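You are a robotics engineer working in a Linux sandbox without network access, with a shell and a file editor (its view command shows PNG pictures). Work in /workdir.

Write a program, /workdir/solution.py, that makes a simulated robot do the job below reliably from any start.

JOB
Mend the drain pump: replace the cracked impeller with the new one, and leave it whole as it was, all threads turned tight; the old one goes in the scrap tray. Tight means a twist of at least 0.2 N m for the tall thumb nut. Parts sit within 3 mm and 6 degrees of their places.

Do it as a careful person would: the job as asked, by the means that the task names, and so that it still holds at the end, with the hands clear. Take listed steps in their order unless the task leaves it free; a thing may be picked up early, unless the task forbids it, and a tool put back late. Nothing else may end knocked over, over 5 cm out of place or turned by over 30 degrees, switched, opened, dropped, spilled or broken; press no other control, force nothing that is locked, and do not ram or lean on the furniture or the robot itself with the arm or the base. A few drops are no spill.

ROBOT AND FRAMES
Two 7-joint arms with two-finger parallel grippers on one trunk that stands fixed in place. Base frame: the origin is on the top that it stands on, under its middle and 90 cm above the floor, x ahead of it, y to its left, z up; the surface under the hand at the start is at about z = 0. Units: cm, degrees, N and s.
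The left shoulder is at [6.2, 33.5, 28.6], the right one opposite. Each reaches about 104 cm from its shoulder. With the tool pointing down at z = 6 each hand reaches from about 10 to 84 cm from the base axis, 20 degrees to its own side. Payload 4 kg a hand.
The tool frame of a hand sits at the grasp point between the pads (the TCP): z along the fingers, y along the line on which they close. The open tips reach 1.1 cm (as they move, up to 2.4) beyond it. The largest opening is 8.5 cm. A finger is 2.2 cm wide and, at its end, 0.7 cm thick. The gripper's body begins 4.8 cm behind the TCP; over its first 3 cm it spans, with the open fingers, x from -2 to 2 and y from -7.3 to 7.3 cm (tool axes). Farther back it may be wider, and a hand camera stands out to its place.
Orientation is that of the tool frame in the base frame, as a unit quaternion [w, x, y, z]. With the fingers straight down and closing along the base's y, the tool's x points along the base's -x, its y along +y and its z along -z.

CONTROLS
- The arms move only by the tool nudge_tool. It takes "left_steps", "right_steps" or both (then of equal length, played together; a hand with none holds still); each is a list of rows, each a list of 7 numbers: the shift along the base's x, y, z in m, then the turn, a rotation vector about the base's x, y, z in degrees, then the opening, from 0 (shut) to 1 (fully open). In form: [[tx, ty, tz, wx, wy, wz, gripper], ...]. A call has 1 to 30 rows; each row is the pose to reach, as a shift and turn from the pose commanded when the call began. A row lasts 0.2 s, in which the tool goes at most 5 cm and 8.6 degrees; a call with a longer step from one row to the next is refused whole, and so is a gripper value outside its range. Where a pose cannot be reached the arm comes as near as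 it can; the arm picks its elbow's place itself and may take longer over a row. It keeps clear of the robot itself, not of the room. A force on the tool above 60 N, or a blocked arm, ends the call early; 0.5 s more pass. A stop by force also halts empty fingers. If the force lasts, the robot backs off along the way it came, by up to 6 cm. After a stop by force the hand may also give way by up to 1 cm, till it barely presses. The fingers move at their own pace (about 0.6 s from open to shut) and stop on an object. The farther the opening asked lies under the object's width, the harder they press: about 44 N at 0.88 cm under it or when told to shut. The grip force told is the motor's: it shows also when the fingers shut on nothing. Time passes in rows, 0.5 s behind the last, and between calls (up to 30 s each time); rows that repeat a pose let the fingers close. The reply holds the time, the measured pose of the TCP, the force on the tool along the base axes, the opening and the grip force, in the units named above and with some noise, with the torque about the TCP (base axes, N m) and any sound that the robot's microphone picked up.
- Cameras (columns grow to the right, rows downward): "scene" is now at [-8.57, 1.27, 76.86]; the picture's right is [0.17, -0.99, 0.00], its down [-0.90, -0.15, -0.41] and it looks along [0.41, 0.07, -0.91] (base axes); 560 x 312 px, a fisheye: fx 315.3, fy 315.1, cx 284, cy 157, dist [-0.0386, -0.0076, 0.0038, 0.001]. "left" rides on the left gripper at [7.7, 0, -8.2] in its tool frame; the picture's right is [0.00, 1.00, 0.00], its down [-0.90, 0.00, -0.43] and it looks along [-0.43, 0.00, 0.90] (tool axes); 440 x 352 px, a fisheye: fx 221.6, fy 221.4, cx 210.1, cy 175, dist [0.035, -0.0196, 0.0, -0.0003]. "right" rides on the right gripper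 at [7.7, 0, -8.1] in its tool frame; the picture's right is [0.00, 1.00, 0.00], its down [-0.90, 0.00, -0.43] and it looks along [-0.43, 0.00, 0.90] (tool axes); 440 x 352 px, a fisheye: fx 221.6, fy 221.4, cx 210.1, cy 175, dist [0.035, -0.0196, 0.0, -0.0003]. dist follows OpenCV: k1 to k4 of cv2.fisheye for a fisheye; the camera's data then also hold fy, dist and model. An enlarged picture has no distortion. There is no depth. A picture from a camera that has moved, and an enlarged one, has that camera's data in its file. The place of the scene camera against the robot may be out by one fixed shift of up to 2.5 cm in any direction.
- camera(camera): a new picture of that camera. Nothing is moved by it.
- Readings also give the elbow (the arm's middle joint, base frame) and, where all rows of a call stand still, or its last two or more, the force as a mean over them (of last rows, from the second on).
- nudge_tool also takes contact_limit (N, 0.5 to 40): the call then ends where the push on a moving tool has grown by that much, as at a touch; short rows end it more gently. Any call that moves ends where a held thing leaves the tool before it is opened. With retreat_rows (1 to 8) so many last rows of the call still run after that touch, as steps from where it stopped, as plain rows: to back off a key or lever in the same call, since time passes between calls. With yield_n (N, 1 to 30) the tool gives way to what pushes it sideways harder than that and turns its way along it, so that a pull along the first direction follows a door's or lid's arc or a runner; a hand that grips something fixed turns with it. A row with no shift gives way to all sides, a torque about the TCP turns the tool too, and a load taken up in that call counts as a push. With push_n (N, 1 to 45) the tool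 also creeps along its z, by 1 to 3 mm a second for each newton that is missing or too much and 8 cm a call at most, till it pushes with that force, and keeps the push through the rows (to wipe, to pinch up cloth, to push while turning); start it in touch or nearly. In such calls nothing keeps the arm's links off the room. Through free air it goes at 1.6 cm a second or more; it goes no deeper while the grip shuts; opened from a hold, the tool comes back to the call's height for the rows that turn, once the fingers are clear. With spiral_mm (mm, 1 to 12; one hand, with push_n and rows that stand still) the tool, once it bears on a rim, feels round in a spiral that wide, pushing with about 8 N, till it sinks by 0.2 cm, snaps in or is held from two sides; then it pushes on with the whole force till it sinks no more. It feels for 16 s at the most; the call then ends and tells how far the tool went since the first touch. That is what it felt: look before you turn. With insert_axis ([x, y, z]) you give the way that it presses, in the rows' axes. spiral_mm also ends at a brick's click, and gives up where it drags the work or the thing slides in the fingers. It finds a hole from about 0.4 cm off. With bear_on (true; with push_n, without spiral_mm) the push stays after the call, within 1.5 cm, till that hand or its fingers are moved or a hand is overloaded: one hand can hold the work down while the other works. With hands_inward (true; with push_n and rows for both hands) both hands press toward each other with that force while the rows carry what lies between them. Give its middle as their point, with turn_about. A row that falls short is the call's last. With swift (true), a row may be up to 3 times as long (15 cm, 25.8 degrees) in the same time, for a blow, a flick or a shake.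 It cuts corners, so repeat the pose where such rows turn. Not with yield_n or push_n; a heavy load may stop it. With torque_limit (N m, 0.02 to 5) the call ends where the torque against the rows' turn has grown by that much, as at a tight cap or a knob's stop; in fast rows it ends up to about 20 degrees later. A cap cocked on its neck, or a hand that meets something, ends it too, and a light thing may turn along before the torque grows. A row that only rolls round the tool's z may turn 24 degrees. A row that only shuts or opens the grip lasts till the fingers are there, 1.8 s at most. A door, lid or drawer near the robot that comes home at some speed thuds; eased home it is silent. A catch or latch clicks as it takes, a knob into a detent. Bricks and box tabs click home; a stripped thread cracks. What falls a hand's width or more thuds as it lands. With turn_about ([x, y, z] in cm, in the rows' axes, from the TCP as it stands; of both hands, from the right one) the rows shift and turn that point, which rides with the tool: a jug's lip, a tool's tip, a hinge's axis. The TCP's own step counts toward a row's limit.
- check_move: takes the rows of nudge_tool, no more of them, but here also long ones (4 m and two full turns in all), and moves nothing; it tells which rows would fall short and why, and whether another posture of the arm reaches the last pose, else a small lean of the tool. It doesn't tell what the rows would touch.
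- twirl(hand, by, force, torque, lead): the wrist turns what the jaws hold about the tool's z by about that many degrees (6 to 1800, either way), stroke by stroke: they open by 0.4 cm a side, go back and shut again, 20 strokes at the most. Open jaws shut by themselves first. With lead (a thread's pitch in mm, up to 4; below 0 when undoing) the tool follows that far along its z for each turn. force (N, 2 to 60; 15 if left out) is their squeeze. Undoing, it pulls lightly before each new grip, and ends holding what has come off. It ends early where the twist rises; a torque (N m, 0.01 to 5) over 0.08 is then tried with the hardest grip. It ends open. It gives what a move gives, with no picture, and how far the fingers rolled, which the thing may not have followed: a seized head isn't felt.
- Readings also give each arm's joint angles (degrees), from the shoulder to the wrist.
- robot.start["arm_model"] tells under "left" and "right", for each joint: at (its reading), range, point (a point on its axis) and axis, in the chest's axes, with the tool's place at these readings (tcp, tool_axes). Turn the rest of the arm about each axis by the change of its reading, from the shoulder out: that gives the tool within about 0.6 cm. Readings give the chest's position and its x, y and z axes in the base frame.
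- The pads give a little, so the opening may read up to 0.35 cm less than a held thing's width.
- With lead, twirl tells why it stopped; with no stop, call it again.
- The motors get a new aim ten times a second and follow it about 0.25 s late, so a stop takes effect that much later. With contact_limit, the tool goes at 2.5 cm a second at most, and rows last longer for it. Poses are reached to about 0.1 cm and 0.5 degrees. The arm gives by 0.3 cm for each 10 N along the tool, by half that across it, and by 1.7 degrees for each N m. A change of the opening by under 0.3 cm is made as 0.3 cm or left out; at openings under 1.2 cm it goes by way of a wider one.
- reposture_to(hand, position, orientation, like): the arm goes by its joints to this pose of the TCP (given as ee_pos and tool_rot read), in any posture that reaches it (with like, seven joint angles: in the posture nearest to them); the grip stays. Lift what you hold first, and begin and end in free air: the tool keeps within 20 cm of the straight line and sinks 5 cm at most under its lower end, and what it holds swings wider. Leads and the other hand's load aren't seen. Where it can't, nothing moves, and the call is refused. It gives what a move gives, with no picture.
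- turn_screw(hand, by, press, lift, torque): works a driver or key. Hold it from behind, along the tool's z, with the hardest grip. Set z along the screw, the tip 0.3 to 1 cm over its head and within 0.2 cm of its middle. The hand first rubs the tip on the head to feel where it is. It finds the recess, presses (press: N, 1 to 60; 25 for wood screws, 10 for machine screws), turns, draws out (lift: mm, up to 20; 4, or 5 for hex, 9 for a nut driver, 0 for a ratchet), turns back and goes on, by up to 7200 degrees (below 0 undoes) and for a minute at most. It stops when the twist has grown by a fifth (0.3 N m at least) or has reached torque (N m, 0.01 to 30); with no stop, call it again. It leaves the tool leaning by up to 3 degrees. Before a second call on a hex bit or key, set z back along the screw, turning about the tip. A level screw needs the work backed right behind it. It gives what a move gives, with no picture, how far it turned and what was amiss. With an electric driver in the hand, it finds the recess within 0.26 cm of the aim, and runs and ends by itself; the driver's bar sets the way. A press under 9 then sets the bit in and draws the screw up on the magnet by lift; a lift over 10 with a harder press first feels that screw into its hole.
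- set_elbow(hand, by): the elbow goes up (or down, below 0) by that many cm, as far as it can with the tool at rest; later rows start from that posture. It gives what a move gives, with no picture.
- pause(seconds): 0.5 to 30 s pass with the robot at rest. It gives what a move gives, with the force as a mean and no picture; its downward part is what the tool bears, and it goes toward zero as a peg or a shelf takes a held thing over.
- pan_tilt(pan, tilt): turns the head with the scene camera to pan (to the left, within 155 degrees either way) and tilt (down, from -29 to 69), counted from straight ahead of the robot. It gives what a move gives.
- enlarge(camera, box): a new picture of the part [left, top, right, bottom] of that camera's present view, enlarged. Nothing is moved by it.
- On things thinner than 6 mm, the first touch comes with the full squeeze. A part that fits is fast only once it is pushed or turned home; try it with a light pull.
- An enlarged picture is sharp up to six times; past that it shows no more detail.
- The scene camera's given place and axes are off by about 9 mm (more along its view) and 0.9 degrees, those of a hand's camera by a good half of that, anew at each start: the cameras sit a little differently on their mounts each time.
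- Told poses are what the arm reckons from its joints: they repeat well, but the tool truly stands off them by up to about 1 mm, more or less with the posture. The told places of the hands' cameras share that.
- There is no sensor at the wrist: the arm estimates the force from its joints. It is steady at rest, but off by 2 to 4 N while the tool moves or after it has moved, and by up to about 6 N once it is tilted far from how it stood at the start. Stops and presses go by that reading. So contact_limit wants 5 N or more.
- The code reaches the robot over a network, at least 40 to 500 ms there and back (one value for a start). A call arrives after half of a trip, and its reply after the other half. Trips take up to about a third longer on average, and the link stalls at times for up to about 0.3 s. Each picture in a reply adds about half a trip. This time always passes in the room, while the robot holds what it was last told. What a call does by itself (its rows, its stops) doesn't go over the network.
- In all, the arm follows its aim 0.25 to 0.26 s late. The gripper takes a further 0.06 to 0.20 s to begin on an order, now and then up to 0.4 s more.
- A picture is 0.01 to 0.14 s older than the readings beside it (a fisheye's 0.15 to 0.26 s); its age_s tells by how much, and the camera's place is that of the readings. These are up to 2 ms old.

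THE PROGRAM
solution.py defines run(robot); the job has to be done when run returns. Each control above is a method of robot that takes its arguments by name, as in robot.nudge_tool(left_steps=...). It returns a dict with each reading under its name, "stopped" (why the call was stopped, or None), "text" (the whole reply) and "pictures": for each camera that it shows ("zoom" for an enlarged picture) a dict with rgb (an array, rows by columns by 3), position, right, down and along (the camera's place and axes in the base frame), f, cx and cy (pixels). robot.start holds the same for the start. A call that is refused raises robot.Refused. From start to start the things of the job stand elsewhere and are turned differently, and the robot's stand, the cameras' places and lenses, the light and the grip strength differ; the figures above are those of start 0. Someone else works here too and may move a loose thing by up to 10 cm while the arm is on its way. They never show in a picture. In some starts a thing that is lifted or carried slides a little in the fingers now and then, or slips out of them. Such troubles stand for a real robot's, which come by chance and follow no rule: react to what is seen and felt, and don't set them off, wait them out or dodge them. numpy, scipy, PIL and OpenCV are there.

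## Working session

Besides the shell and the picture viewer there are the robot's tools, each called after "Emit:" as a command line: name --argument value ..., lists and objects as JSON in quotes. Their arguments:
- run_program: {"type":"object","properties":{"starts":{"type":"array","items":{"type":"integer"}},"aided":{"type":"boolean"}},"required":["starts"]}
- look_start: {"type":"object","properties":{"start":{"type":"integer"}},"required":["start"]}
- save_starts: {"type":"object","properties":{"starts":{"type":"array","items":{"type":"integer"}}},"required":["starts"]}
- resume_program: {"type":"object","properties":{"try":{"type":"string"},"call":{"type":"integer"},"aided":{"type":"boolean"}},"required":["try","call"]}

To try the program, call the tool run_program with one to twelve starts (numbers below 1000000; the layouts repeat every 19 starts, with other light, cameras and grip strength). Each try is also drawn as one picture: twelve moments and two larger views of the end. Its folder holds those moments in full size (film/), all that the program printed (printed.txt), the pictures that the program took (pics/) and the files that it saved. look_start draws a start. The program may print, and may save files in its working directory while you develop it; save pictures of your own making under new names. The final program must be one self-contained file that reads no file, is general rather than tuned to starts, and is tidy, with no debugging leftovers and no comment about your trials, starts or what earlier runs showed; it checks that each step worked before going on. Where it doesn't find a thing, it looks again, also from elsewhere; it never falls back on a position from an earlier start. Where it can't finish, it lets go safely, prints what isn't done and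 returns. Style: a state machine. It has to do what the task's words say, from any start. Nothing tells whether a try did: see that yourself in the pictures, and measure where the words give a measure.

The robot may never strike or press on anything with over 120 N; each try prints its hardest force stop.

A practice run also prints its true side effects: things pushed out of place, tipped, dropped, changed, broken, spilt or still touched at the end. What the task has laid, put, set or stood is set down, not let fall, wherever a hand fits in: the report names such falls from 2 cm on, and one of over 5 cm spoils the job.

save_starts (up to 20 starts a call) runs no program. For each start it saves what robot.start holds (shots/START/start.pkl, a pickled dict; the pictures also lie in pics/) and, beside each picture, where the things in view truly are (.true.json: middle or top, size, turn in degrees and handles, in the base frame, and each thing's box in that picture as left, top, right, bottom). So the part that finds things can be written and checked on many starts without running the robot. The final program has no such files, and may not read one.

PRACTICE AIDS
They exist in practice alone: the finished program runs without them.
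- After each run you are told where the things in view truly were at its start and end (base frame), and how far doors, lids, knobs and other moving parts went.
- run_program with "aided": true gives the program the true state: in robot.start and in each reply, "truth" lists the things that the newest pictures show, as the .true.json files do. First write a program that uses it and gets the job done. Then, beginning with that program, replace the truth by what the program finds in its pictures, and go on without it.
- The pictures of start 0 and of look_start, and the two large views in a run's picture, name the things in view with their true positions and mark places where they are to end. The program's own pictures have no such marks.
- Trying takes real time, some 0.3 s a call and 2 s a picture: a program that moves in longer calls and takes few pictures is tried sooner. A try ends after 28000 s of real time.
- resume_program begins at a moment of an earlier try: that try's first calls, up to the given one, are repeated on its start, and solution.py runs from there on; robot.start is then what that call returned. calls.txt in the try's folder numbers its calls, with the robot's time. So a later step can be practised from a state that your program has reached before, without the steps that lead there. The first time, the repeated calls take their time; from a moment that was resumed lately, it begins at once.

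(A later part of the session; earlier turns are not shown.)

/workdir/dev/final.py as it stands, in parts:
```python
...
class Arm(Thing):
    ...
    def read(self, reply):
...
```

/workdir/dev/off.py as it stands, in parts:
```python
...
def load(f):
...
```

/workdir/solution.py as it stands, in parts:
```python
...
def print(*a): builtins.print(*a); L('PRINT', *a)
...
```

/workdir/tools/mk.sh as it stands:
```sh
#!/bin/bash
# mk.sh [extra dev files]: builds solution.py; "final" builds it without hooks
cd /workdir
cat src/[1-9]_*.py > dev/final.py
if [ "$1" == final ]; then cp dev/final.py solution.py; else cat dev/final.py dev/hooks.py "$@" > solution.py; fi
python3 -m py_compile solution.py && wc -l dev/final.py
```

```bash
cd /workdir; for d in runs/022_start*; do echo "=== $d"; grep -n "see_load.*nut\|see_seated.*nut" $d/log.txt | tail -9 | cut -c1-200; done
```

```text
=== runs/022_start32
327:  #84 see_load thumb nut 3 True 0.96/174 0.99/172 0.99/173 0.99/173 at [26.33  6.51 17.19] yaw -56.9 tilt 0.2 | err [-0.07  0.21 -0.01] true yaw 1 tilt 0 inhand [0.01 0.08 5.29] turn [-0.15 -0.07 
333:  #87 see_load thumb nut 3 True 0.88/151 0.86/150 0.87/151 0.87/152 at [26.19  6.44 11.91] yaw -56.9 tilt 0.1 | err [-0.01  0.24  0.01] true yaw 1 tilt 0 inhand [0.01 0.11 5.29] turn [-0.15 -0.07 
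356:  #90 see_seated thumb nut 3 True 0.87/303 at [26.16  6.23 10.03] yaw -115.0 tilt 0.0 | err [0.06 0.23 0.13] true yaw -27 tilt 0 cpu 0.1
374:  #94 see_load thumb nut 2 True 0.96/179 0.94/182 0.93/182 0.93/182 at [26.18 16.11 17.17] yaw -51.7 tilt 0.2 | err [-0.02  0.21 -0.03] true yaw -5 tilt 0 inhand [0.01 0.08 5.14] turn [0.13 0.09 0
379:  #97 see_load thumb nut 2 True 0.84/165 0.87/163 0.86/163 0.86/163 at [26.1  16.01 11.92] yaw -52.3 tilt 0.2 | err [0.   0.21 0.02] true yaw -6 tilt 0 inhand [0.01 0.07 5.14] turn [0.13 0.09 0.22
404:  #100 see_seated thumb nut 2 True 0.90/181 at [26.04 16.31 10.11] yaw 115.2 tilt 0.0 | err [0.04 0.31 0.21] true yaw -34 tilt 0 cpu 0.1
421:  #104 see_load thumb nut 1 True 0.96/184 0.99/178 0.99/182 0.99/180 at [33.72 11.38 17.15] yaw -61.3 tilt 0.1 | err [ 0.02  0.18 -0.05] true yaw 10 tilt 1 inhand [-0.03  0.06  5.29] turn [-0.11  
426:  #107 see_load thumb nut 1 True 0.83/164 0.83/163 0.84/163 0.84/163 at [33.71 11.45 11.89] yaw -61.2 tilt 0.1 | err [ 0.01  0.25 -0.01] true yaw 10 tilt 1 inhand [-0.03  0.06  5.29] turn [-0.11  
448:  #110 see_seated thumb nut 1 True 0.82/185 at [34.03 11.32  9.96] yaw -0.2 tilt 0.0 | err [0.03 0.22 0.06] true yaw -22 tilt 0 cpu 0.1
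=== runs/022_start34
324:  #84 see_load thumb nut 3 True 0.97/176 1.00/170 1.00/170 1.00/170 at [26.03  6.11 17.14] yaw -56.9 tilt 0.4 | err [-0.07  0.01  0.04] true yaw -1 tilt 0 inhand [0.06 0.01 5.08] turn [-0.    0.  
329:  #87 see_load thumb nut 3 True 0.86/155 0.87/154 0.89/154 0.89/154 at [26.1   6.15 11.88] yaw -56.8 tilt 0.1 | err [-0.1   0.05 -0.02] true yaw -1 tilt 1 inhand [0.06 0.03 5.08] turn [-0.    0.  
351:  #90 see_seated thumb nut 3 True 0.91/317 at [26.11  6.05 10.06] yaw -115.6 tilt 0.0 | err [0.01 0.05 0.16] true yaw -34 tilt 0 cpu 0.1
368:  #94 see_load thumb nut 2 True 0.96/184 0.92/186 0.92/186 0.92/185 at [26.12 15.77 17.22] yaw -52.4 tilt 0.3 | err [-0.08  0.07  0.02] true yaw -7 tilt 1 inhand [-0.09 -0.    5.18] turn [-0.06 -0
373:  #97 see_load thumb nut 2 True 0.93/170 0.95/166 0.96/168 0.94/167 at [26.11 15.75 11.87] yaw -53.0 tilt 0.2 | err [-0.09  0.05 -0.03] true yaw -7 tilt 1 inhand [-0.09  0.01  5.18] turn [-0.06 -0
396:  #100 see_seated thumb nut 2 True 0.86/181 at [25.99 16.04 10.06] yaw 114.6 tilt 0.0 | err [-0.01  0.14  0.16] true yaw -36 tilt 0 cpu 0.1
413:  #104 see_load thumb nut 1 True 0.96/188 0.99/189 0.99/189 0.99/189 at [33.64 10.97 17.19] yaw -41.6 tilt 0.1 | err [-0.06  0.07 -0.01] true yaw 23 tilt 0 inhand [0.02 0.04 5.13] turn [-0.55 -0.1
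418:  #107 see_load thumb nut 1 True 0.81/172 0.86/168 0.83/170 0.84/170 at [33.61 11.14 11.96] yaw -42.4 tilt 0.5 | err [-0.09  0.14  0.06] true yaw 23 tilt 0 inhand [0.06 0.03 5.05] turn [-0.49 -0.6
441:  #110 see_seated thumb nut 1 True 0.81/177 at [34.   11.06  9.97] yaw -0.5 tilt 0.0 | err [-0.    0.06  0.07] true yaw -11 tilt 0 cpu 0.1
=== runs/022_start35
323:  #84 see_load thumb nut 3 True 0.98/155 0.97/155 0.98/153 0.98/153 at [31.46  6.21 17.21] yaw -62.0 tilt 0.1 | err [0.06 0.01 0.01] true yaw 4 tilt 0 inhand [-0.01 -0.05  5.21] turn [ 0.29  0.14 
328:  #87 see_load thumb nut 3 True 0.92/174 0.97/172 0.96/172 0.96/172 at [31.32  6.13 11.85] yaw -62.3 tilt 0.2 | err [ 0.12  0.03 -0.05] true yaw 3 tilt 0 inhand [-0.01 -0.04  5.21] turn [ 0.29  0.
350:  #90 see_seated thumb nut 3 True 0.87/315 at [31.28  5.99 10.03] yaw -114.3 tilt 0.0 | err [ 0.18 -0.01  0.13] true yaw -25 tilt 0 cpu 0.1
367:  #94 see_load thumb nut 2 True 0.98/189 0.95/187 0.94/187 0.95/187 at [31.21 15.83 17.15] yaw -56.6 tilt 0.4 | err [0.11 0.03 0.05] true yaw -3 tilt 1 inhand [-0.02 -0.01  5.17] turn [-0.08 -0.22
372:  #97 see_load thumb nut 2 True 0.82/188 0.85/188 0.84/188 0.84/188 at [31.17 15.8  11.9 ] yaw -56.7 tilt 0.2 | err [0.07 0.   0.  ] true yaw -3 tilt 1 inhand [-0.03 -0.03  5.17] turn [-0.08 -0.22
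394:  #100 see_seated thumb nut 2 True 0.78/178 at [31.11 16.02 10.03] yaw 115.0 tilt 0.0 | err [0.11 0.02 0.13] true yaw -36 tilt 0 cpu 0.1
411:  #104 see_load thumb nut 1 True 0.95/189 0.99/183 0.99/185 0.99/182 at [38.81 11.14 17.18] yaw -45.7 tilt 0.3 | err [ 0.11  0.04 -0.02] true yaw 29 tilt 1 inhand [-0.03 -0.02  5.14] turn [ 0.14 -
416:  #107 see_load thumb nut 1 True 0.87/171 0.96/170 0.96/168 0.96/168 at [38.71 11.27 12.05] yaw -45.6 tilt 0.4 | err [0.01 0.07 0.15] true yaw 29 tilt 1 inhand [ 0.06 -0.04  4.97] turn [ 0.08 -0.8
439:  #110 see_seated thumb nut 1 True 0.80/204 at [39.07 11.07 10.01] yaw 0.1 tilt 0.0 | err [0.17 0.07 0.11] true yaw -2 tilt 0 cpu 0.1
=== runs/022_start49
330:  #84 see_load thumb nut 3 True 0.93/173 0.99/172 0.99/172 0.99/172 at [26.27  6.1  17.26] yaw -56.7 tilt 0.6 | err [-0.03  0.1   0.16] true yaw 1 tilt 0 inhand [0.09 0.03 5.05] turn [-0.36 -0.47 
335:  #87 see_load thumb nut 3 True 0.94/156 0.91/155 0.91/155 0.94/156 at [26.21  6.14 11.91] yaw -57.0 tilt 0.1 | err [-0.09  0.14  0.11] true yaw 0 tilt 0 inhand [0.09 0.04 5.05] turn [-0.36 -0.47 
357:  #90 see_seated thumb nut 3 True 0.87/309 at [26.17  5.99 10.04] yaw -114.4 tilt 0.0 | err [ 0.07 -0.01  0.14] true yaw -34 tilt 0 cpu 0.1
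374:  #94 see_load thumb nut 2 True 0.95/175 0.93/182 0.93/182 0.92/181 at [26.09 15.68 17.14] yaw -52.0 tilt 0.2 | err [-0.01 -0.02 -0.06] true yaw -6 tilt 0 inhand [0.   0.02 5.21] turn [-0.21  0.15
380:  #97 see_load thumb nut 2 True 0.82/163 0.88/163 0.86/163 0.86/161 at [26.24 15.72 11.95] yaw -52.9 tilt 0.2 | err [-0.06  0.02  0.05] true yaw -7 tilt 0 inhand [0.02 0.03 5.16] turn [-0.43 -0.18
403:  #100 see_seated thumb nut 2 True 0.82/177 at [26.02 16.01 10.02] yaw 116.0 tilt 0.0 | err [0.02 0.01 0.12] true yaw -39 tilt 0 cpu 0.1
421:  #104 see_load thumb nut 1 True 0.92/188 0.99/186 0.99/188 0.99/188 at [33.78 11.14 17.33] yaw -42.4 tilt 0.8 | err [-0.02  0.04  0.03] true yaw 22 tilt 1 inhand [ 0.04 -0.05  5.16] turn [ 0.7  -
427:  #107 see_load thumb nut 1 True 0.88/175 0.91/175 0.93/170 0.92/174 at [33.72 11.01 11.84] yaw -42.9 tilt 0.1 | err [-0.08  0.11  0.04] true yaw 21 tilt 1 inhand [ 0.05 -0.06  5.16] turn [ 0.7  -
449:  #110 see_seated thumb nut 1 True 0.89/187 at [34.1  11.05 10.06] yaw 0.4 tilt 0.0 | err [0.1  0.05 0.16] true yaw -11 tilt 0 cpu 0.1
```

```bash
cd /workdir; cp -r src src_v7; tools/mk.sh final; cmp solution.py dev/final.py && echo same; python3 -m pyflakes solution.py 2>&1 | head; awk 'length>120' solution.py | wc -l; grep -n -i "truth\|open(\|pickle\|debug\|start [0-9]\|trial\|earlier run\|TODO\|imwrite\|print(" solution.py; python3 - <<'E'
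import ast,re
src=open('/workdir/solution.py').read()
t=ast.parse(src)
names=set()
for n in ast.walk(t):
    if isinstance(n,(ast.FunctionDef,ast.ClassDef)): names.add(n.name)
for n in t.body:
    if isinstance(n,ast.Assign):
        for x in ast.walk(n.targets[0]):
            if isinstance(x,ast.Name): names.add(x.id)
print([n for n in names if len(re.findall(r'\b'+n+r'\b',src))<2])
E
md5sum solution.py
```

```text
1506 dev/final.py
same
python3.13: No module named pyflakes
0
923:                print(f"Stopping: {trouble}")
926:            print(f"Not done: the {part.name} is not {goal}.")
[]
decaba8a0cb4b832ee6978e64e39ac18  solution.py
```

Emit:
run_program --starts '[100,101,102,103]' --aided false

```text
start 100: the program ran to its end; ended at 1695 s after 366 calls; force stops 0; side effects: none; picture: runs/023_start100/film.png
truly, at the start (base frame, cm): pump motor middle [28.5, 11.0, 5.4], turned -90.0 degrees; new impeller middle [26.5, -20.0, 1.8], turned -90.0 degrees; pump housing middle [28.6, 11.0, 10.4], turned -90.0 degrees; shaft cap middle [28.5, 11.0, 9.9], turned -90.0 degrees; tall thumb nut middle [33.9, 11.0, 9.9], turned -90.0 degrees; tall thumb nut middle [26.2, 15.9, 9.9], turned -90.0 degrees; tall thumb nut middle [26.2, 6.1, 9.9], turned -90.0 degrees; cracked impeller middle [28.5, 11.0, 8.2], turned -90.0 degrees; scrap top [23.5, 30.0, 1.3], turned -90.0 degrees; starch trigger middle [40.4, 60.3, 18.1], turned to -0.0 degrees (shut 0.0, open 20.0); stain remover trigger middle [56.5, 59.7, 18.1], turned to -0.0 degrees (shut 0.0, open 20.0); starch spray bottle middle [43.9, 61.0, 11.6], turned -170.0 degrees; stain remover spray bottle middle [59.9, 60.9, 11.6], turned -160.0 degrees; leaflet middle [54.0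, -12.8, 13.7], turned -90.0 degrees; clothes brush middle [26.0, 61.0, 1.8], turned -176.0 degrees; iron plug middle [67.8, -5.0, 17.2], turned -90.0 degrees
truly, at the end (base frame, cm): pump motor middle [28.5, 11.0, 5.4], turned -90.0 degrees; new impeller middle [28.5, 10.9, 8.2], turned -90.0 degrees; pump housing middle [28.6, 11.0, 10.4], turned -91.0 degrees; shaft cap middle [28.5, 11.0, 9.9], turned -90.0 degrees; tall thumb nut middle [33.9, 11.0, 9.9], turned -119.0 degrees; tall thumb nut middle [26.2, 15.9, 9.9], turned -127.0 degrees; tall thumb nut middle [26.2, 6.1, 9.9], turned -128.0 degrees; cracked impeller middle [23.7, 30.0, 2.2], turned -50.0 degrees; scrap top [23.5, 30.0, 1.3], turned -90.0 degrees; starch trigger middle [40.4, 60.3, 18.1], turned to -0.0 degrees (shut 0.0, open 20.0); starch spray bottle middle [43.9, 61.0, 11.6], turned -170.0 degrees; stain remover trigger middle [56.5, 59.7, 18.1], turned to -0.0 degrees (shut 0.0, open 20.0); blue project board middle [29.5, 11.0, 0.5], turned -90.0 degrees; scrap tray middle [23.5, 30.0, 2.3], turned -90.0 degrees; clothes brush middle [26.0, 61.0, 1.8], turned -176.0 degrees; iron heat dial middle [57.5, 28.5, 7.9], turned to 0.0 degrees (shut 0.0, open 270.0)
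truly, parts that move: starch trigger turns from 0 (shut) to 20 (open) degrees: -0 at the start, -0 to -0 on the way, -0 at the end; stain remover trigger turns from 0 (shut) to 20 (open) degrees: -0 at the start, -0 to -0 on the way, -0 at the end; iron heat dial turns from 0 (shut) to 270 (open) degrees: 0 at the start, 0 to 0 on the way, 0 at the end; steamer lid turns from 0 (shut) to 95 (open) degrees: -0 at the start, -0 to -0 on the way, -0 at the end

start 101: the program ran to its end; ended at 1811 s after 371 calls; force stops 0; side effects: none; picture: runs/023_start101/film.png
truly, at the start (base frame, cm): pump motor middle [28.2, 11.5, 5.4], turned -90.0 degrees; new impeller middle [26.0, -19.5, 1.8], turned -90.0 degrees; pump housing middle [28.3, 11.5, 10.4], turned -90.0 degrees; shaft cap middle [28.2, 11.5, 9.9], turned -90.0 degrees; tall thumb nut middle [33.6, 11.5, 9.9], turned -90.0 degrees; tall thumb nut middle [26.0, 16.4, 9.9], turned -90.0 degrees; tall thumb nut middle [25.9, 6.6, 9.9], turned -90.0 degrees; cracked impeller middle [28.2, 11.5, 8.2], turned -90.0 degrees; scrap top [23.3, 30.5, 1.3], turned -90.0 degrees; starch trigger middle [40.4, 60.3, 18.1], turned to -0.0 degrees (shut 0.0, open 20.0); stain remover trigger middle [56.5, 59.7, 18.1], turned to -0.0 degrees (shut 0.0, open 20.0); starch spray bottle middle [43.9, 61.0, 11.6], turned -170.0 degrees; iron heat dial middle [57.5, 28.5, 7.9], turned to 0.0 degrees (shut 0.0, open 270.0); stain remover spray bottle middle [59.9, 60.9, 11.6], turned -160.0 degrees; leaflet middle [54.0, -12.8, 13.7], turned -90.0 degrees; iron middle [57.5, 30.0, 7.6], turned -90.0 degrees
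truly, at the end (base frame, cm): pump motor middle [28.3, 11.5, 5.4], turned -91.0 degrees; new impeller middle [28.2, 11.5, 8.2], turned -91.0 degrees; pump housing middle [28.4, 11.5, 10.4], turned -91.0 degrees; shaft cap middle [28.3, 11.5, 9.9], turned -95.0 degrees; tall thumb nut middle [33.7, 11.4, 9.9], turned -118.0 degrees; tall thumb nut middle [26.0, 16.4, 9.9], turned -124.0 degrees; tall thumb nut middle [25.9, 6.6, 9.9], turned -125.0 degrees; cracked impeller middle [23.3, 30.7, 2.2], turned -50.0 degrees; scrap top [23.4, 30.6, 1.3], turned -90.0 degrees; starch trigger middle [40.4, 60.3, 18.1], turned to -0.0 degrees (shut 0.0, open 20.0); starch spray bottle middle [43.9, 61.0, 11.6], turned -170.0 degrees; stain remover trigger middle [56.5, 59.7, 18.1], turned to -0.0 degrees (shut 0.0, open 20.0); blue project board middle [29.2, 11.5, 0.5], turned -90.0 degrees; scrap tray middle [23.4, 30.6, 2.3], turned -90.0 degrees; clothes brush middle [26.0, 61.0, 1.8], turned -176.0 degrees; iron heat dial middle [57.5, 28.5, 7.9], turned to 0.0 degrees (shut 0.0, open 270.0)
truly, parts that move: starch trigger turns from 0 (shut) to 20 (open) degrees: -0 at the start, -0 to -0 on the way, -0 at the end; stain remover trigger turns from 0 (shut) to 20 (open) degrees: -0 at the start, -0 to -0 on the way, -0 at the end; iron heat dial turns from 0 (shut) to 270 (open) degrees: 0 at the start, 0 to 0 on the way, 0 at the end; steamer lid turns from 0 (shut) to 95 (open) degrees: -0 at the start, -0 to -0 on the way, -0 at the end

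start 102: the program ran to its end; ended at 2090 s after 425 calls; force stops 0; side effects: none; picture: runs/023_start102/film.png
truly, at the start (base frame, cm): pump motor middle [28.5, 11.0, 5.4], turned -90.0 degrees; new impeller middle [26.5, -20.0, 1.8], turned -90.0 degrees; pump housing middle [28.6, 11.0, 10.4], turned -90.0 degrees; shaft cap middle [28.5, 11.0, 9.9], turned -90.0 degrees; tall thumb nut middle [33.9, 11.0, 9.9], turned -90.0 degrees; tall thumb nut middle [26.2, 15.9, 9.9], turned -90.0 degrees; tall thumb nut middle [26.2, 6.1, 9.9], turned -90.0 degrees; cracked impeller middle [28.5, 11.0, 8.2], turned -90.0 degrees; scrap top [23.5, 30.0, 1.3], turned -90.0 degrees; stain remover trigger middle [56.5, 59.7, 18.1], turned to -0.0 degrees (shut 0.0, open 20.0); starch trigger middle [40.4, 60.3, 18.1], turned to -0.0 degrees (shut 0.0, open 20.0); starch spray bottle middle [43.9, 61.0, 11.6], turned -170.0 degrees; stain remover spray bottle middle [59.9, 60.9, 11.6], turned -160.0 degrees; blue project board middle [29.5, 11.0, 0.5], turned -90.0 degrees; leaflet middle [54.0, -12.8, 13.7], turned -90.0 degrees; iron plug middle [67.8, -5.0, 17.2], turned -90.0 degrees
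truly, at the end (base frame, cm): pump motor middle [28.6, 10.8, 5.4], turned -91.0 degrees; new impeller middle [28.5, 10.8, 8.2], turned -91.0 degrees; pump housing middle [28.7, 10.8, 10.4], turned -91.0 degrees; shaft cap middle [28.6, 10.8, 9.9], turned -91.0 degrees; tall thumb nut middle [34.0, 10.7, 9.9], turned -116.0 degrees; tall thumb nut middle [26.4, 15.8, 9.9], turned -152.0 degrees; tall thumb nut middle [26.2, 6.0, 9.9], turned -126.0 degrees; cracked impeller middle [23.8, 30.1, 2.2], turned -50.0 degrees; scrap top [23.5, 30.0, 1.3], turned -90.0 degrees; starch trigger middle [40.4, 60.3, 18.1], turned to -0.0 degrees (shut 0.0, open 20.0); starch spray bottle middle [43.9, 61.0, 11.6], turned -170.0 degrees; stain remover trigger middle [56.5, 59.7, 18.1], turned to -0.0 degrees (shut 0.0, open 20.0); blue project board middle [29.5, 11.0, 0.5], turned -90.0 degrees; scrap tray middle [23.5, 30.0, 2.3], turned -90.0 degrees; clothes brush middle [26.0, 61.0, 1.8], turned -176.0 degrees; iron heat dial middle [57.5, 28.5, 7.9], turned to 0.0 degrees (shut 0.0, open 270.0)
truly, parts that move: stain remover trigger turns from 0 (shut) to 20 (open) degrees: -0 at the start, -0 to -0 on the way, -0 at the end; starch trigger turns from 0 (shut) to 20 (open) degrees: -0 at the start, -0 to -0 on the way, -0 at the end; iron heat dial turns from 0 (shut) to 270 (open) degrees: 0 at the start, 0 to 0 on the way, 0 at the end; steamer lid turns from 0 (shut) to 95 (open) degrees: -0 at the start, -0 to -0 on the way, -0 at the end; steam button slides from 0 (shut) to 3 (open) mm: -0 at the start, -0 to -0 on the way, -0 at the end

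start 103: the program ran to its end; ended at 1725 s after 367 calls; force stops 0; side effects: none; picture: runs/023_start103/film.png
truly, at the start (base frame, cm): pump motor middle [28.5, 11.0, 5.4], turned -90.0 degrees; new impeller middle [26.5, -20.0, 1.8], turned -90.0 degrees; pump housing middle [28.6, 11.0, 10.4], turned -90.0 degrees; shaft cap middle [28.5, 11.0, 9.9], turned -90.0 degrees; tall thumb nut middle [33.9, 11.0, 9.9], turned -90.0 degrees; tall thumb nut middle [26.2, 15.9, 9.9], turned -90.0 degrees; tall thumb nut middle [26.2, 6.1, 9.9], turned -90.0 degrees; cracked impeller middle [28.5, 11.0, 8.2], turned -90.0 degrees; scrap top [23.5, 30.0, 1.3], turned -90.0 degrees; starch trigger middle [40.4, 60.3, 18.1], turned to -0.0 degrees (shut 0.0, open 20.0); stain remover trigger middle [56.5, 59.7, 18.1], turned to -0.0 degrees (shut 0.0, open 20.0); starch spray bottle middle [43.9, 61.0, 11.6], turned -170.0 degrees; stain remover spray bottle middle [59.9, 60.9, 11.6], turned -160.0 degrees; leaflet middle [54.0, -12.8, 13.7], turned -90.0 degrees; iron plug middle [67.8, -5.0, 17.2], turned -90.0 degrees; clothes brush middle [26.0, 61.0, 1.8], turned -176.0 degrees
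truly, at the end (base frame, cm): pump motor middle [28.5, 11.0, 5.4], turned -90.0 degrees; new impeller middle [28.6, 11.0, 8.2], turned -90.0 degrees; pump housing middle [28.6, 11.1, 10.4], turned -90.0 degrees; shaft cap middle [28.5, 11.0, 9.9], turned -69.0 degrees; tall thumb nut middle [33.9, 11.0, 9.9], turned -101.0 degrees; tall thumb nut middle [26.3, 15.9, 9.9], turned -128.0 degrees; tall thumb nut middle [26.2, 6.2, 9.9], turned -128.0 degrees; cracked impeller middle [23.6, 30.0, 2.2], turned -50.0 degrees; scrap top [23.5, 30.0, 1.3], turned -90.0 degrees; starch trigger middle [40.4, 60.3, 18.1], turned to -0.0 degrees (shut 0.0, open 20.0); starch spray bottle middle [43.9, 61.0, 11.6], turned -170.0 degrees; stain remover trigger middle [56.5, 59.7, 18.1], turned to -0.0 degrees (shut 0.0, open 20.0); blue project board middle [29.5, 11.0, 0.5], turned -90.0 degrees; scrap tray middle [23.5, 30.0, 2.3], turned -90.0 degrees; clothes brush middle [26.0, 61.0, 1.8], turned -176.0 degrees; iron heat dial middle [57.5, 28.5, 7.9], turned to 0.0 degrees (shut 0.0, open 270.0)
truly, parts that move: starch trigger turns from 0 (shut) to 20 (open) degrees: -0 at the start, -0 to -0 on the way, -0 at the end; stain remover trigger turns from 0 (shut) to 20 (open) degrees: -0 at the start, -0 to -0 on the way, -0 at the end; iron heat dial turns from 0 (shut) to 270 (open) degrees: 0 at the start, 0 to 0 on the way, 0 at the end; steamer lid turns from 0 (shut) to 95 (open) degrees: -0 at the start, -0 to -0 on the way, -0 at the end
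```

```bash
cd /workdir; for d in runs/023_start*; do echo "== $d: printed: $(wc -c < $d/printed.txt)"; cat $d/printed.txt | head -5; done; ls runs/023_start102 runs/023_start102/film; ls runs/023_start102/pics | wc -l; head -c 1500 runs/023_start102/calls.txt; grep -n twirl runs/023_start102/calls.txt | cut -c1-220
```

```text
== runs/023_start100: printed: 0
== runs/023_start101: printed: 0
== runs/023_start102: printed: 0
== runs/023_start103: printed: 0
runs/023_start102:
calls.txt
film
film.png
pics
printed.txt
solution.py

runs/023_start102/film:
00_0s.png
01_30s.png
02_82s.png
03_106s.png
04_345s.png
05_516s.png
06_772s.png
07_934s.png
08_1176s.png
09_1411s.png
10_1793s.png
11_2090s.png
284
1 7.8 s nudge_tool
2 9.0 s set_elbow
3 10.6 s nudge_tool
4 11.0 s camera
5 11.6 s camera
6 12.5 s enlarge
7 21.2 s nudge_tool
8 21.5 s enlarge
9 25.5 s nudge_tool
10 26.0 s enlarge
11 30.0 s nudge_tool
12 30.4 s enlarge
13 34.4 s nudge_tool
14 34.8 s enlarge
15 41.4 s nudge_tool
16 44.6 s nudge_tool
17 45.0 s camera
18 45.9 s enlarge
19 48.7 s camera
20 49.5 s enlarge
21 61.3 s nudge_tool
22 61.7 s enlarge
23 82.0 s nudge_tool
24 82.4 s enlarge
25 94.8 s nudge_tool
26 95.2 s enlarge
27 98.2 s nudge_tool
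28 98.7 s enlarge
29 100.5 s nudge_tool
30 103.8 s nudge_tool
31 104.9 s nudge_tool
32 106.3 s nudge_tool
33 106.7 s enlarge
34 108.5 s nudge_tool
35 109.8 s nudge_tool
36 184.9 s twirl
37 257.0 s twirl
38 258.3 s nudge_tool
39 325.2 s twirl
40 326.9 s nudge_tool
41 330.5 s nudge_tool
42 332.6 s nudge_tool
43 334.2 s nudge_tool
44 336.9 s nudge_tool
45 337.4 s enlarge
46 338.1 s camera
47 340.2 s nudge_tool
48 345.3 s nudge_tool
49 347.6 s nudge_tool
50 350.3 s nudge_tool
51 351.4 s nudge_tool
52 353.2 s nudge_tool
53 354.3 s nudge_tool
54 355.6 s nudge_tool
55 357.4 s nudge_tool
56 357.8 s enlarge
57 360.4 s nudge_tool
58 360.8 s enlarge
59 361.7 s camera
60 363.4 s nudge_tool
61 366.4 s nudge_tool
62 366.8 s enlarge
63 368.6 s nudge_tool
64 369.9 s nudge_tool
65 444.9 s twirl
66 446.1 s nudge_tool
67 515.6 s twirl
68 516.9 s nudge_tool
69 582.7 s twirl
70 584.4 s nudge_tool
71 588.1 s nudge_tool
72 590.2 s nudge_tool
73 591.9 s nudge_tool
74 594.6 s nudge_tool
75 595.0 s enl36:36 184.9 s twirl
37:37 257.0 s twirl
39:39 325.2 s twirl
65:65 444.9 s twirl
67:67 515.6 s twirl
69:69 582.7 s twirl
94:94 700.6 s twirl
96:96 771.7 s twirl
98:98 840.6 s twirl
328:328 1410.5 s twirl
330:330 1484.4 s twirl
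332:332 1524.5 s twirl
333:333 1536.4 s twirl
334:334 1549.8 s twirl
374:374 1678.7 s twirl
376:376 1753.6 s twirl
378:378 1793.5 s twirl
379:379 1805.3 s twirl
380:380 1818.4 s twirl
411:411 1932.3 s twirl
412:412 2011.5 s twirl
414:414 2057.5 s twirl
415:415 2069.3 s twirl
416:416 2075.1 s twirl
```

View /workdir/runs/023_start102/film.png

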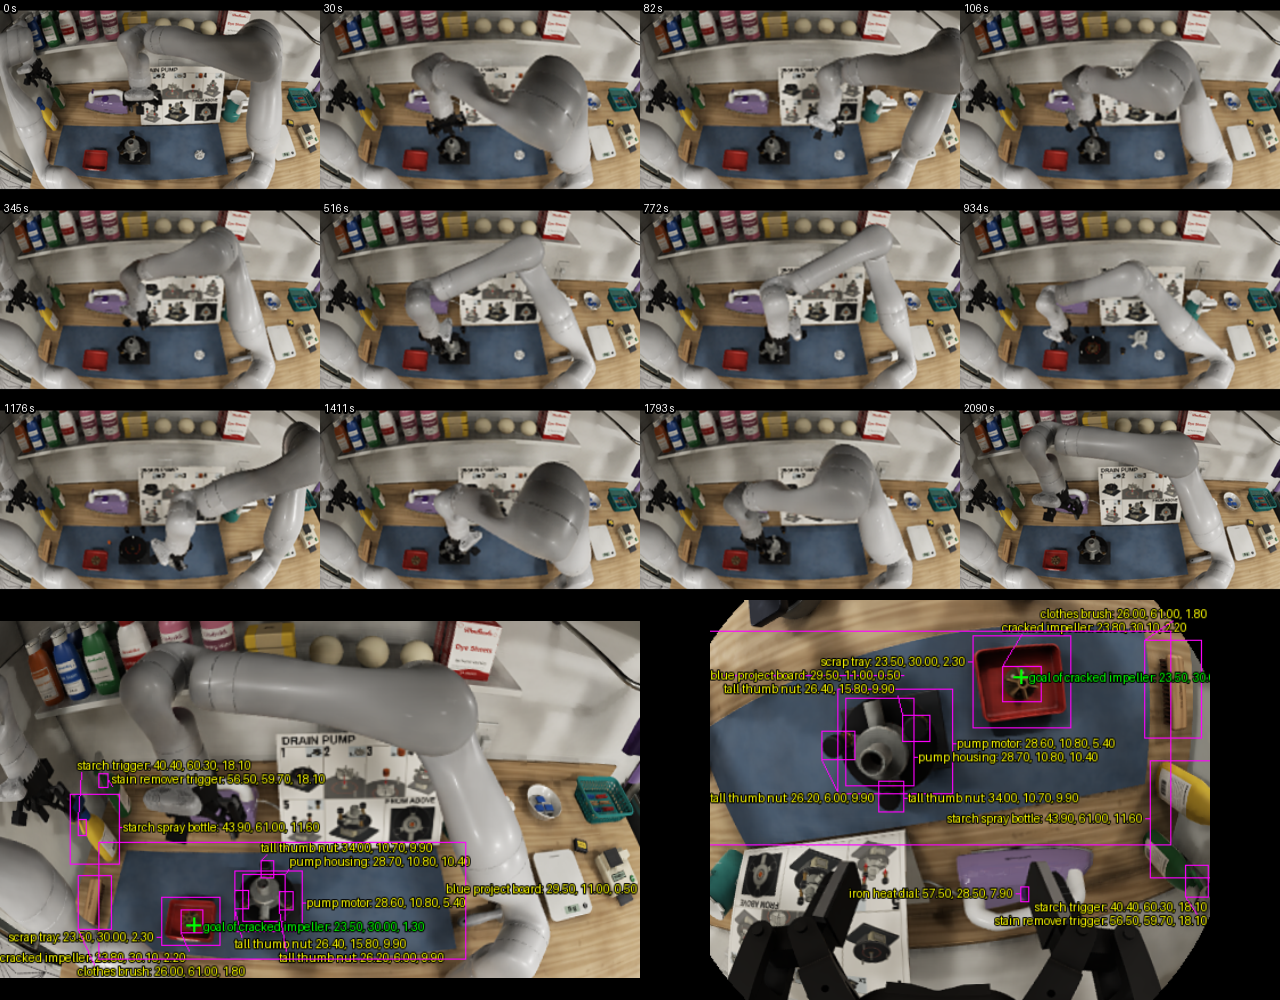

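```bash
cd /workdir; cat tools/mont.py; ls runs/023_start102/pics | head -8; sed -n 150,330p runs/023_start102/calls.txt | grep -v nudge_tool | tr '\n' ';'
```

```text
import sys
from PIL import Image, ImageDraw
out=sys.argv[1]; cols=int(sys.argv[2]); sz=int(sys.argv[3]); fs=sys.argv[4:]
rows=(len(fs)+cols-1)//cols
M=Image.new('RGB',(cols*sz,rows*sz))
for i,f in enumerate(fs):
    im=Image.open(f).convert('RGB'); s=sz/max(im.size); im=im.resize((int(im.width*s),int(im.height*s)),Image.LANCZOS)
    ImageDraw.Draw(im).text((3,3),f.split('/')[-1] if len(set(x.split('/')[1] for x in fs if '/' in x))<2 else f[5:],fill=(255,255,0))
    M.paste(im,((i%cols)*sz,(i//cols)*sz))
M.save(out)
000_left.json
000_left.png
000_right.json
000_right.png
000_scene.json
000_scene.png
005_right.json
005_right.png
157 944.4 s enlarge;159 947.6 s enlarge;160 948.4 s camera;163 953.7 s enlarge;169 964.5 s enlarge;170 965.7 s enlarge;171 966.5 s camera;180 984.2 s enlarge;182 989.0 s enlarge;183 989.7 s camera;187 998.3 s enlarge;193 1010.7 s enlarge;194 1012.1 s enlarge;195 1012.8 s camera;197 1017.8 s enlarge;198 1018.5 s enlarge;199 1019.3 s enlarge;200 1019.9 s enlarge;202 1023.5 s enlarge;203 1024.2 s enlarge;205 1028.0 s enlarge;207 1031.1 s camera;208 1032.0 s enlarge;210 1052.9 s enlarge;212 1081.1 s enlarge;214 1103.6 s camera;215 1104.5 s enlarge;216 1111.8 s enlarge;218 1124.7 s enlarge;220 1135.8 s enlarge;221 1143.2 s enlarge;223 1155.5 s camera;224 1156.4 s enlarge;226 1166.5 s enlarge;228 1176.5 s enlarge;230 1188.5 s enlarge;232 1193.3 s enlarge;233 1194.4 s enlarge;236 1197.9 s enlarge;237 1199.2 s enlarge;247 1216.5 s enlarge;248 1217.2 s enlarge;250 1222.0 s enlarge;251 1222.7 s camera;254 1230.5 s enlarge;260 1240.7 s enlarge;261 1241.5 s enlarge;262 1242.2 s camera;265 1246.2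 s enlarge;266 1247.1 s enlarge;276 1263.6 s enlarge;277 1264.3 s enlarge;279 1268.2 s enlarge;280 1269.0 s camera;282 1273.9 s enlarge;288 1285.0 s enlarge;289 1285.9 s enlarge;290 1286.7 s camera;293 1291.2 s enlarge;294 1292.0 s enlarge;302 1306.0 s enlarge;303 1306.8 s enlarge;305 1309.5 s enlarge;306 1310.2 s camera;309 1317.6 s enlarge;315 1328.0 s enlarge;316 1328.8 s enlarge;317 1329.5 s camera;319 1333.9 s enlarge;320 1334.6 s enlarge;328 1410.5 s twirl;330 1484.4 s twirl;
```

```bash
cd /workdir; ls runs/023_start102/pics/*.png | sed 's/.*\///' | tr '\n' ' '; fs=$(ls runs/023_start102/pics/*.png | awk -F/ '{n=substr($NF,1,3)+0; if(n>=183 && n<=252) print}'); python3 tools/mont.py /tmp/m102.png 7 200 $fs
```

```text
000_left.png 000_right.png 000_scene.png 005_right.png 006_right.png 007_zoom.png 010_zoom.png 012_zoom.png 015_zoom.png 017_zoom.png 021_right.png 022_zoom.png 023_right.png 025_zoom.png 028_zoom.png 031_zoom.png 034_zoom.png 036_zoom.png 043_zoom.png 058_zoom.png 059_right.png 070_zoom.png 072_zoom.png 073_right.png 077_zoom.png 093_zoom.png 094_right.png 105_zoom.png 107_zoom.png 108_right.png 110_zoom.png 126_zoom.png 127_right.png 137_zoom.png 139_zoom.png 140_right.png 142_zoom.png 149_zoom.png 150_right.png 159_zoom.png 161_zoom.png 162_right.png 164_zoom.png 170_zoom.png 171_right.png 181_zoom.png 183_zoom.png 184_right.png 187_zoom.png 193_zoom.png 194_zoom.png 195_right.png 205_zoom.png 207_zoom.png 208_right.png 212_zoom.png 218_zoom.png 219_zoom.png 220_right.png 222_zoom.png 223_zoom.png 224_zoom.png 225_zoom.png 227_zoom.png 228_zoom.png 230_zoom.png 232_right.png 233_zoom.png 236_zoom.png 238_zoom.png 240_right.png 241_zoom.png 242_zoom.png 245_zoom.png 247_zoom.png 248_zoom.png 250_right.png 251_zoom.png 253_zoom.png 256_zoom.png 258_zoom.png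 260_zoom.png 261_zoom.png 264_zoom.png 265_zoom.png 275_zoom.png 276_zoom.png 278_zoom.png 279_right.png 282_zoom.png 289_zoom.png 290_zoom.png 291_right.png 294_zoom.png 295_zoom.png 305_zoom.png 306_zoom.png 308_zoom.png 309_right.png 311_zoom.png 317_zoom.png 318_zoom.png 319_right.png 322_zoom.png 323_zoom.png 332_zoom.png 333_zoom.png 335_zoom.png 336_right.png 339_zoom.png 345_zoom.png 346_zoom.png 347_right.png 349_zoom.png 350_zoom.png 370_zoom.png 371_zoom.png 373_zoom.png 374_right.png 379_zoom.png 385_zoom.png 386_zoom.png 387_right.png 389_zoom.png 390_zoom.png 398_zoom.png 399_zoom.png 419_zoom.png 420_zoom.png 422_zoom.png 423_right.png 427_zoom.png 433_zoom.png 434_zoom.png 435_right.png 437_zoom.png 438_zoom.png 457_zoom.png 458_zoom.png 460_zoom.png 461_zoom.png 462_zoom.png 
```

View /tmp/m102.png

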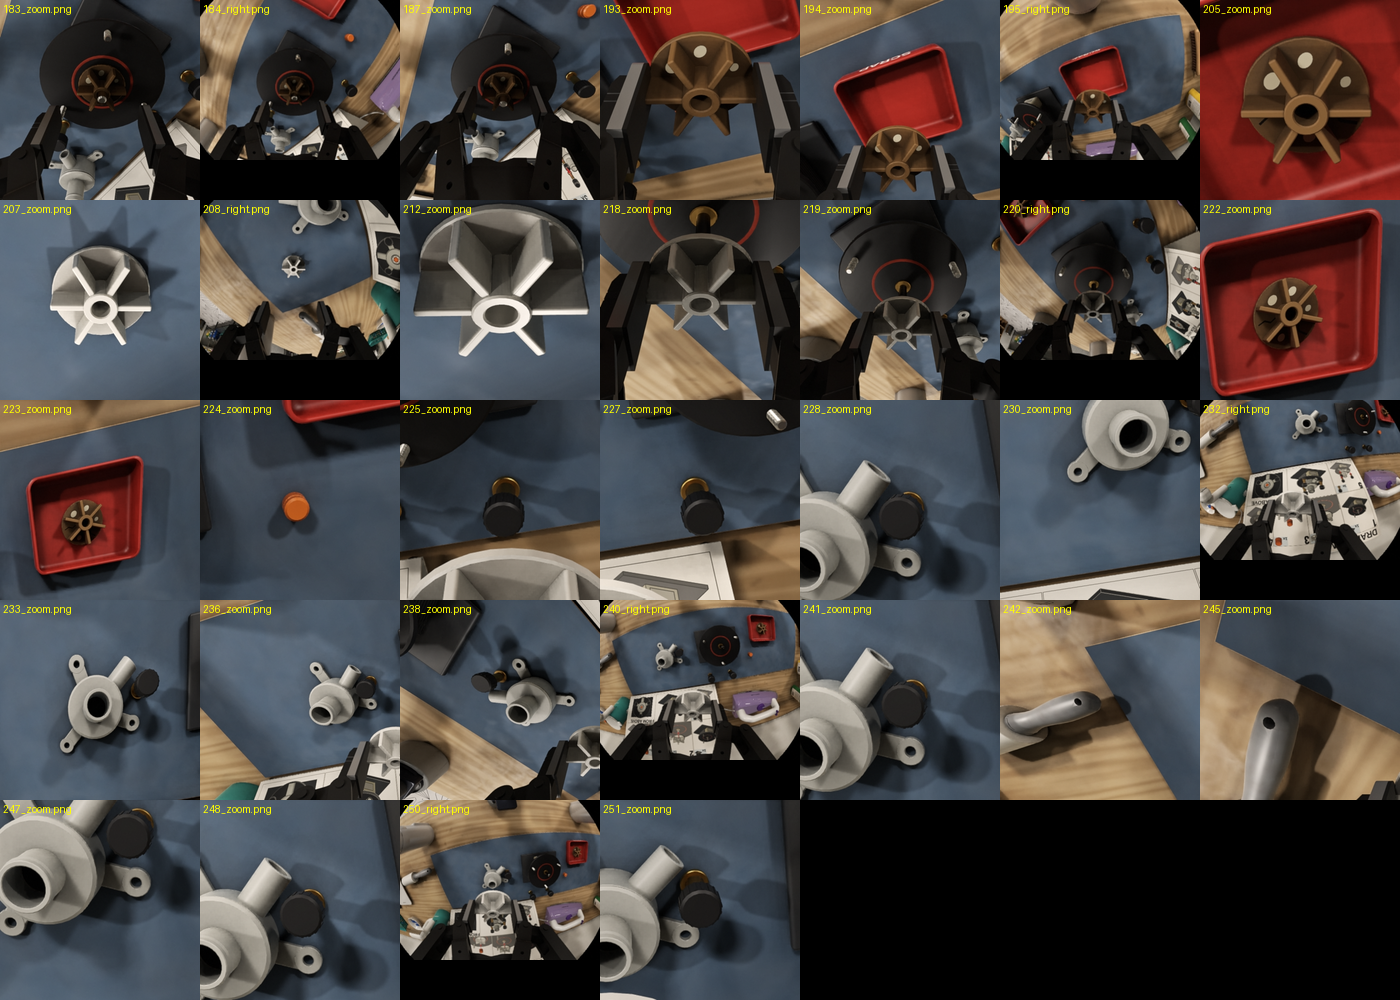

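```bash
cd /workdir; python3 - <<'E'
import glob,json,os,re
rows={}
for d in sorted(glob.glob('shots/*'),key=lambda d:int(d.split('/')[-1]) if d.split('/')[-1].isdigit() else 999):
    s=d.split('/')[-1]
    if not s.isdigit(): continue
    got={}
    for f in glob.glob(d+'/**/*.true.json',recursive=True):
        j=json.load(open(f))
        items=j if isinstance(j,list) else j.get('things',j)
        for t in items:
            if isinstance(t,dict) and t.get('name') in('pump motor','new impeller'):
                got[t['name']]=t.get('middle')
    print(s,int(s)%19,got)
E
```

```text
0 0 {'pump motor': None, 'new impeller': None}
1 1 {'pump motor': None, 'new impeller': None}
2 2 {'pump motor': None, 'new impeller': None}
3 3 {'pump motor': None, 'new impeller': None}
4 4 {'pump motor': None, 'new impeller': None}
5 5 {'pump motor': None, 'new impeller': None}
6 6 {'pump motor': None, 'new impeller': None}
7 7 {'pump motor': None, 'new impeller': None}
8 8 {'pump motor': None, 'new impeller': None}
9 9 {'pump motor': None, 'new impeller': None}
10 10 {'pump motor': None, 'new impeller': None}
11 11 {'pump motor': None, 'new impeller': None}
12 12 {'pump motor': None, 'new impeller': None}
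13 13 {'pump motor': None, 'new impeller': None}
14 14 {'pump motor': None, 'new impeller': None}
15 15 {'pump motor': None, 'new impeller': None}
16 16 {'pump motor': None, 'new impeller': None}
17 17 {'pump motor': None, 'new impeller': None}
18 18 {'pump motor': None, 'new impeller': None}
30 11 {'pump motor': None, 'new impeller': None}
31 12 {'pump motor': None, 'new impeller': None}
32 13 {'pump motor': None, 'new impeller': None}
33 14 {'pump motor': None, 'new impeller': None}
34 15 {'pump motor': None, 'new impeller': None}
35 16 {'pump motor': None, 'new impeller': None}
36 17 {'pump motor': None, 'new impeller': None}
37 18 {'pump motor': None, 'new impeller': None}
38 0 {'pump motor': None, 'new impeller': None}
39 1 {'pump motor': None, 'new impeller': None}
40 2 {'pump motor': None, 'new impeller': None}
41 3 {'pump motor': None, 'new impeller': None}
42 4 {'pump motor': None, 'new impeller': None}
43 5 {'pump motor': None, 'new impeller': None}
44 6 {'pump motor': None, 'new impeller': None}
45 7 {'pump motor': None, 'new impeller': None}
46 8 {'pump motor': None, 'new impeller': None}
47 9 {'pump motor': None, 'new impeller': None}
48 10 {'pump motor': None, 'new impeller': None}
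49 11 {'pump motor': None, 'new impeller': None}
```

```bash
cd /workdir; python3 - <<'E'
import glob,json,os,re
first=True
for s in range(19):
    d=f'shots/{s}'
    got={}
    for f in glob.glob(d+'/**/*.true.json',recursive=True):
        j=json.load(open(f))
        items=j if isinstance(j,list) else j.get('things',j)
        for t in items:
            if isinstance(t,dict) and t.get('name') in('pump motor','new impeller'):
                if first: print(t); first=False
                got[t['name']]=[v for k,v in t.items() if 'middle' in k or 'turn' in k]
    print(s,got)
E
```

```text
{'name': 'pump motor', 'centre': [28.5, 11.0, 5.4], 'size': [15.0, 13.2, 9.0], 'yaw': -90.0, 'tilt': 0, 'foot_top_z': [0.9, 9.9], 'box': [248, 111, 309, 165]}
0 {'pump motor': [], 'new impeller': []}
1 {'pump motor': [], 'new impeller': []}
2 {'pump motor': [], 'new impeller': []}
3 {'pump motor': [], 'new impeller': []}
4 {'pump motor': [], 'new impeller': []}
5 {'pump motor': [], 'new impeller': []}
6 {'pump motor': [], 'new impeller': []}
7 {'pump motor': [], 'new impeller': []}
8 {'pump motor': [], 'new impeller': []}
9 {'pump motor': [], 'new impeller': []}
10 {'pump motor': [], 'new impeller': []}
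11 {'pump motor': [], 'new impeller': []}
12 {'pump motor': [], 'new impeller': []}
13 {'pump motor': [], 'new impeller': []}
14 {'pump motor': [], 'new impeller': []}
15 {'pump motor': [], 'new impeller': []}
16 {'pump motor': [], 'new impeller': []}
17 {'pump motor': [], 'new impeller': []}
18 {'pump motor': [], 'new impeller': []}
```

```bash
cd /workdir; python3 - <<'E'
import glob,json
for s in range(19):
    d=f'shots/{s}'
    got={}
    for f in glob.glob(d+'/**/*.true.json',recursive=True):
        j=json.load(open(f))
        items=j if isinstance(j,list) else j.get('things',j)
        for t in items:
            if isinstance(t,dict) and t.get('name') in('pump motor','new impeller'):
                got[t['name']]=(t['centre'][:2],t['yaw'])
    print(s,95+s,114+s,got)
E
```

```text
0 95 114 {'pump motor': ([28.5, 11.0], -90.0), 'new impeller': ([26.5, -20.0], -90.0)}
1 96 115 {'pump motor': ([28.5, 11.0], -90.0), 'new impeller': ([26.5, -20.0], -90.0)}
2 97 116 {'pump motor': ([28.5, 11.0], -90.0), 'new impeller': ([26.5, -20.0], -90.0)}
3 98 117 {'pump motor': ([33.5, 11.0], -90.0), 'new impeller': ([31.5, -20.0], -90.0)}
4 99 118 {'pump motor': ([33.5, 11.0], -90.0), 'new impeller': ([31.5, -20.0], -90.0)}
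5 100 119 {'pump motor': ([28.5, 11.0], -90.0), 'new impeller': ([26.5, -20.0], -90.0)}
6 101 120 {'pump motor': ([28.2, 11.5], -90.0), 'new impeller': ([26.0, -19.5], -90.0)}
7 102 121 {'pump motor': ([28.5, 11.0], -90.0), 'new impeller': ([26.5, -20.0], -90.0)}
8 103 122 {'pump motor': ([28.5, 11.0], -90.0), 'new impeller': ([26.5, -20.0], -90.0)}
9 104 123 {'pump motor': ([28.5, 11.0], -90.0), 'new impeller': ([26.5, -20.0], -90.0)}
10 105 124 {'pump motor': ([32.2, 16.5], -91.0), 'new impeller': ([29.9, -14.5], -91.0)}
11 106 125 {'pump motor': ([28.5, 11.0], -90.0), 'new impeller': ([26.5, -20.0], -90.0)}
12 107 126 {'pump motor': ([33.5, 11.0], -90.0), 'new impeller': ([31.5, -20.0], -90.0)}
13 108 127 {'pump motor': ([28.5, 11.0], -90.0), 'new impeller': ([26.5, -20.0], -90.0)}
14 109 128 {'pump motor': ([28.5, 16.0], -90.0), 'new impeller': ([26.5, -15.0], -90.0)}
15 110 129 {'pump motor': ([28.5, 11.0], -90.0), 'new impeller': ([26.5, -20.0], -90.0)}
16 111 130 {'pump motor': ([33.5, 11.0], -90.0), 'new impeller': ([31.5, -20.0], -90.0)}
17 112 131 {'pump motor': ([27.0, 11.5], -91.0), 'new impeller': ([24.4, -19.5], -91.0)}
18 113 132 {'pump motor': ([27.2, 11.4], -91.0), 'new impeller': ([24.7, -19.6], -91.0)}
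```

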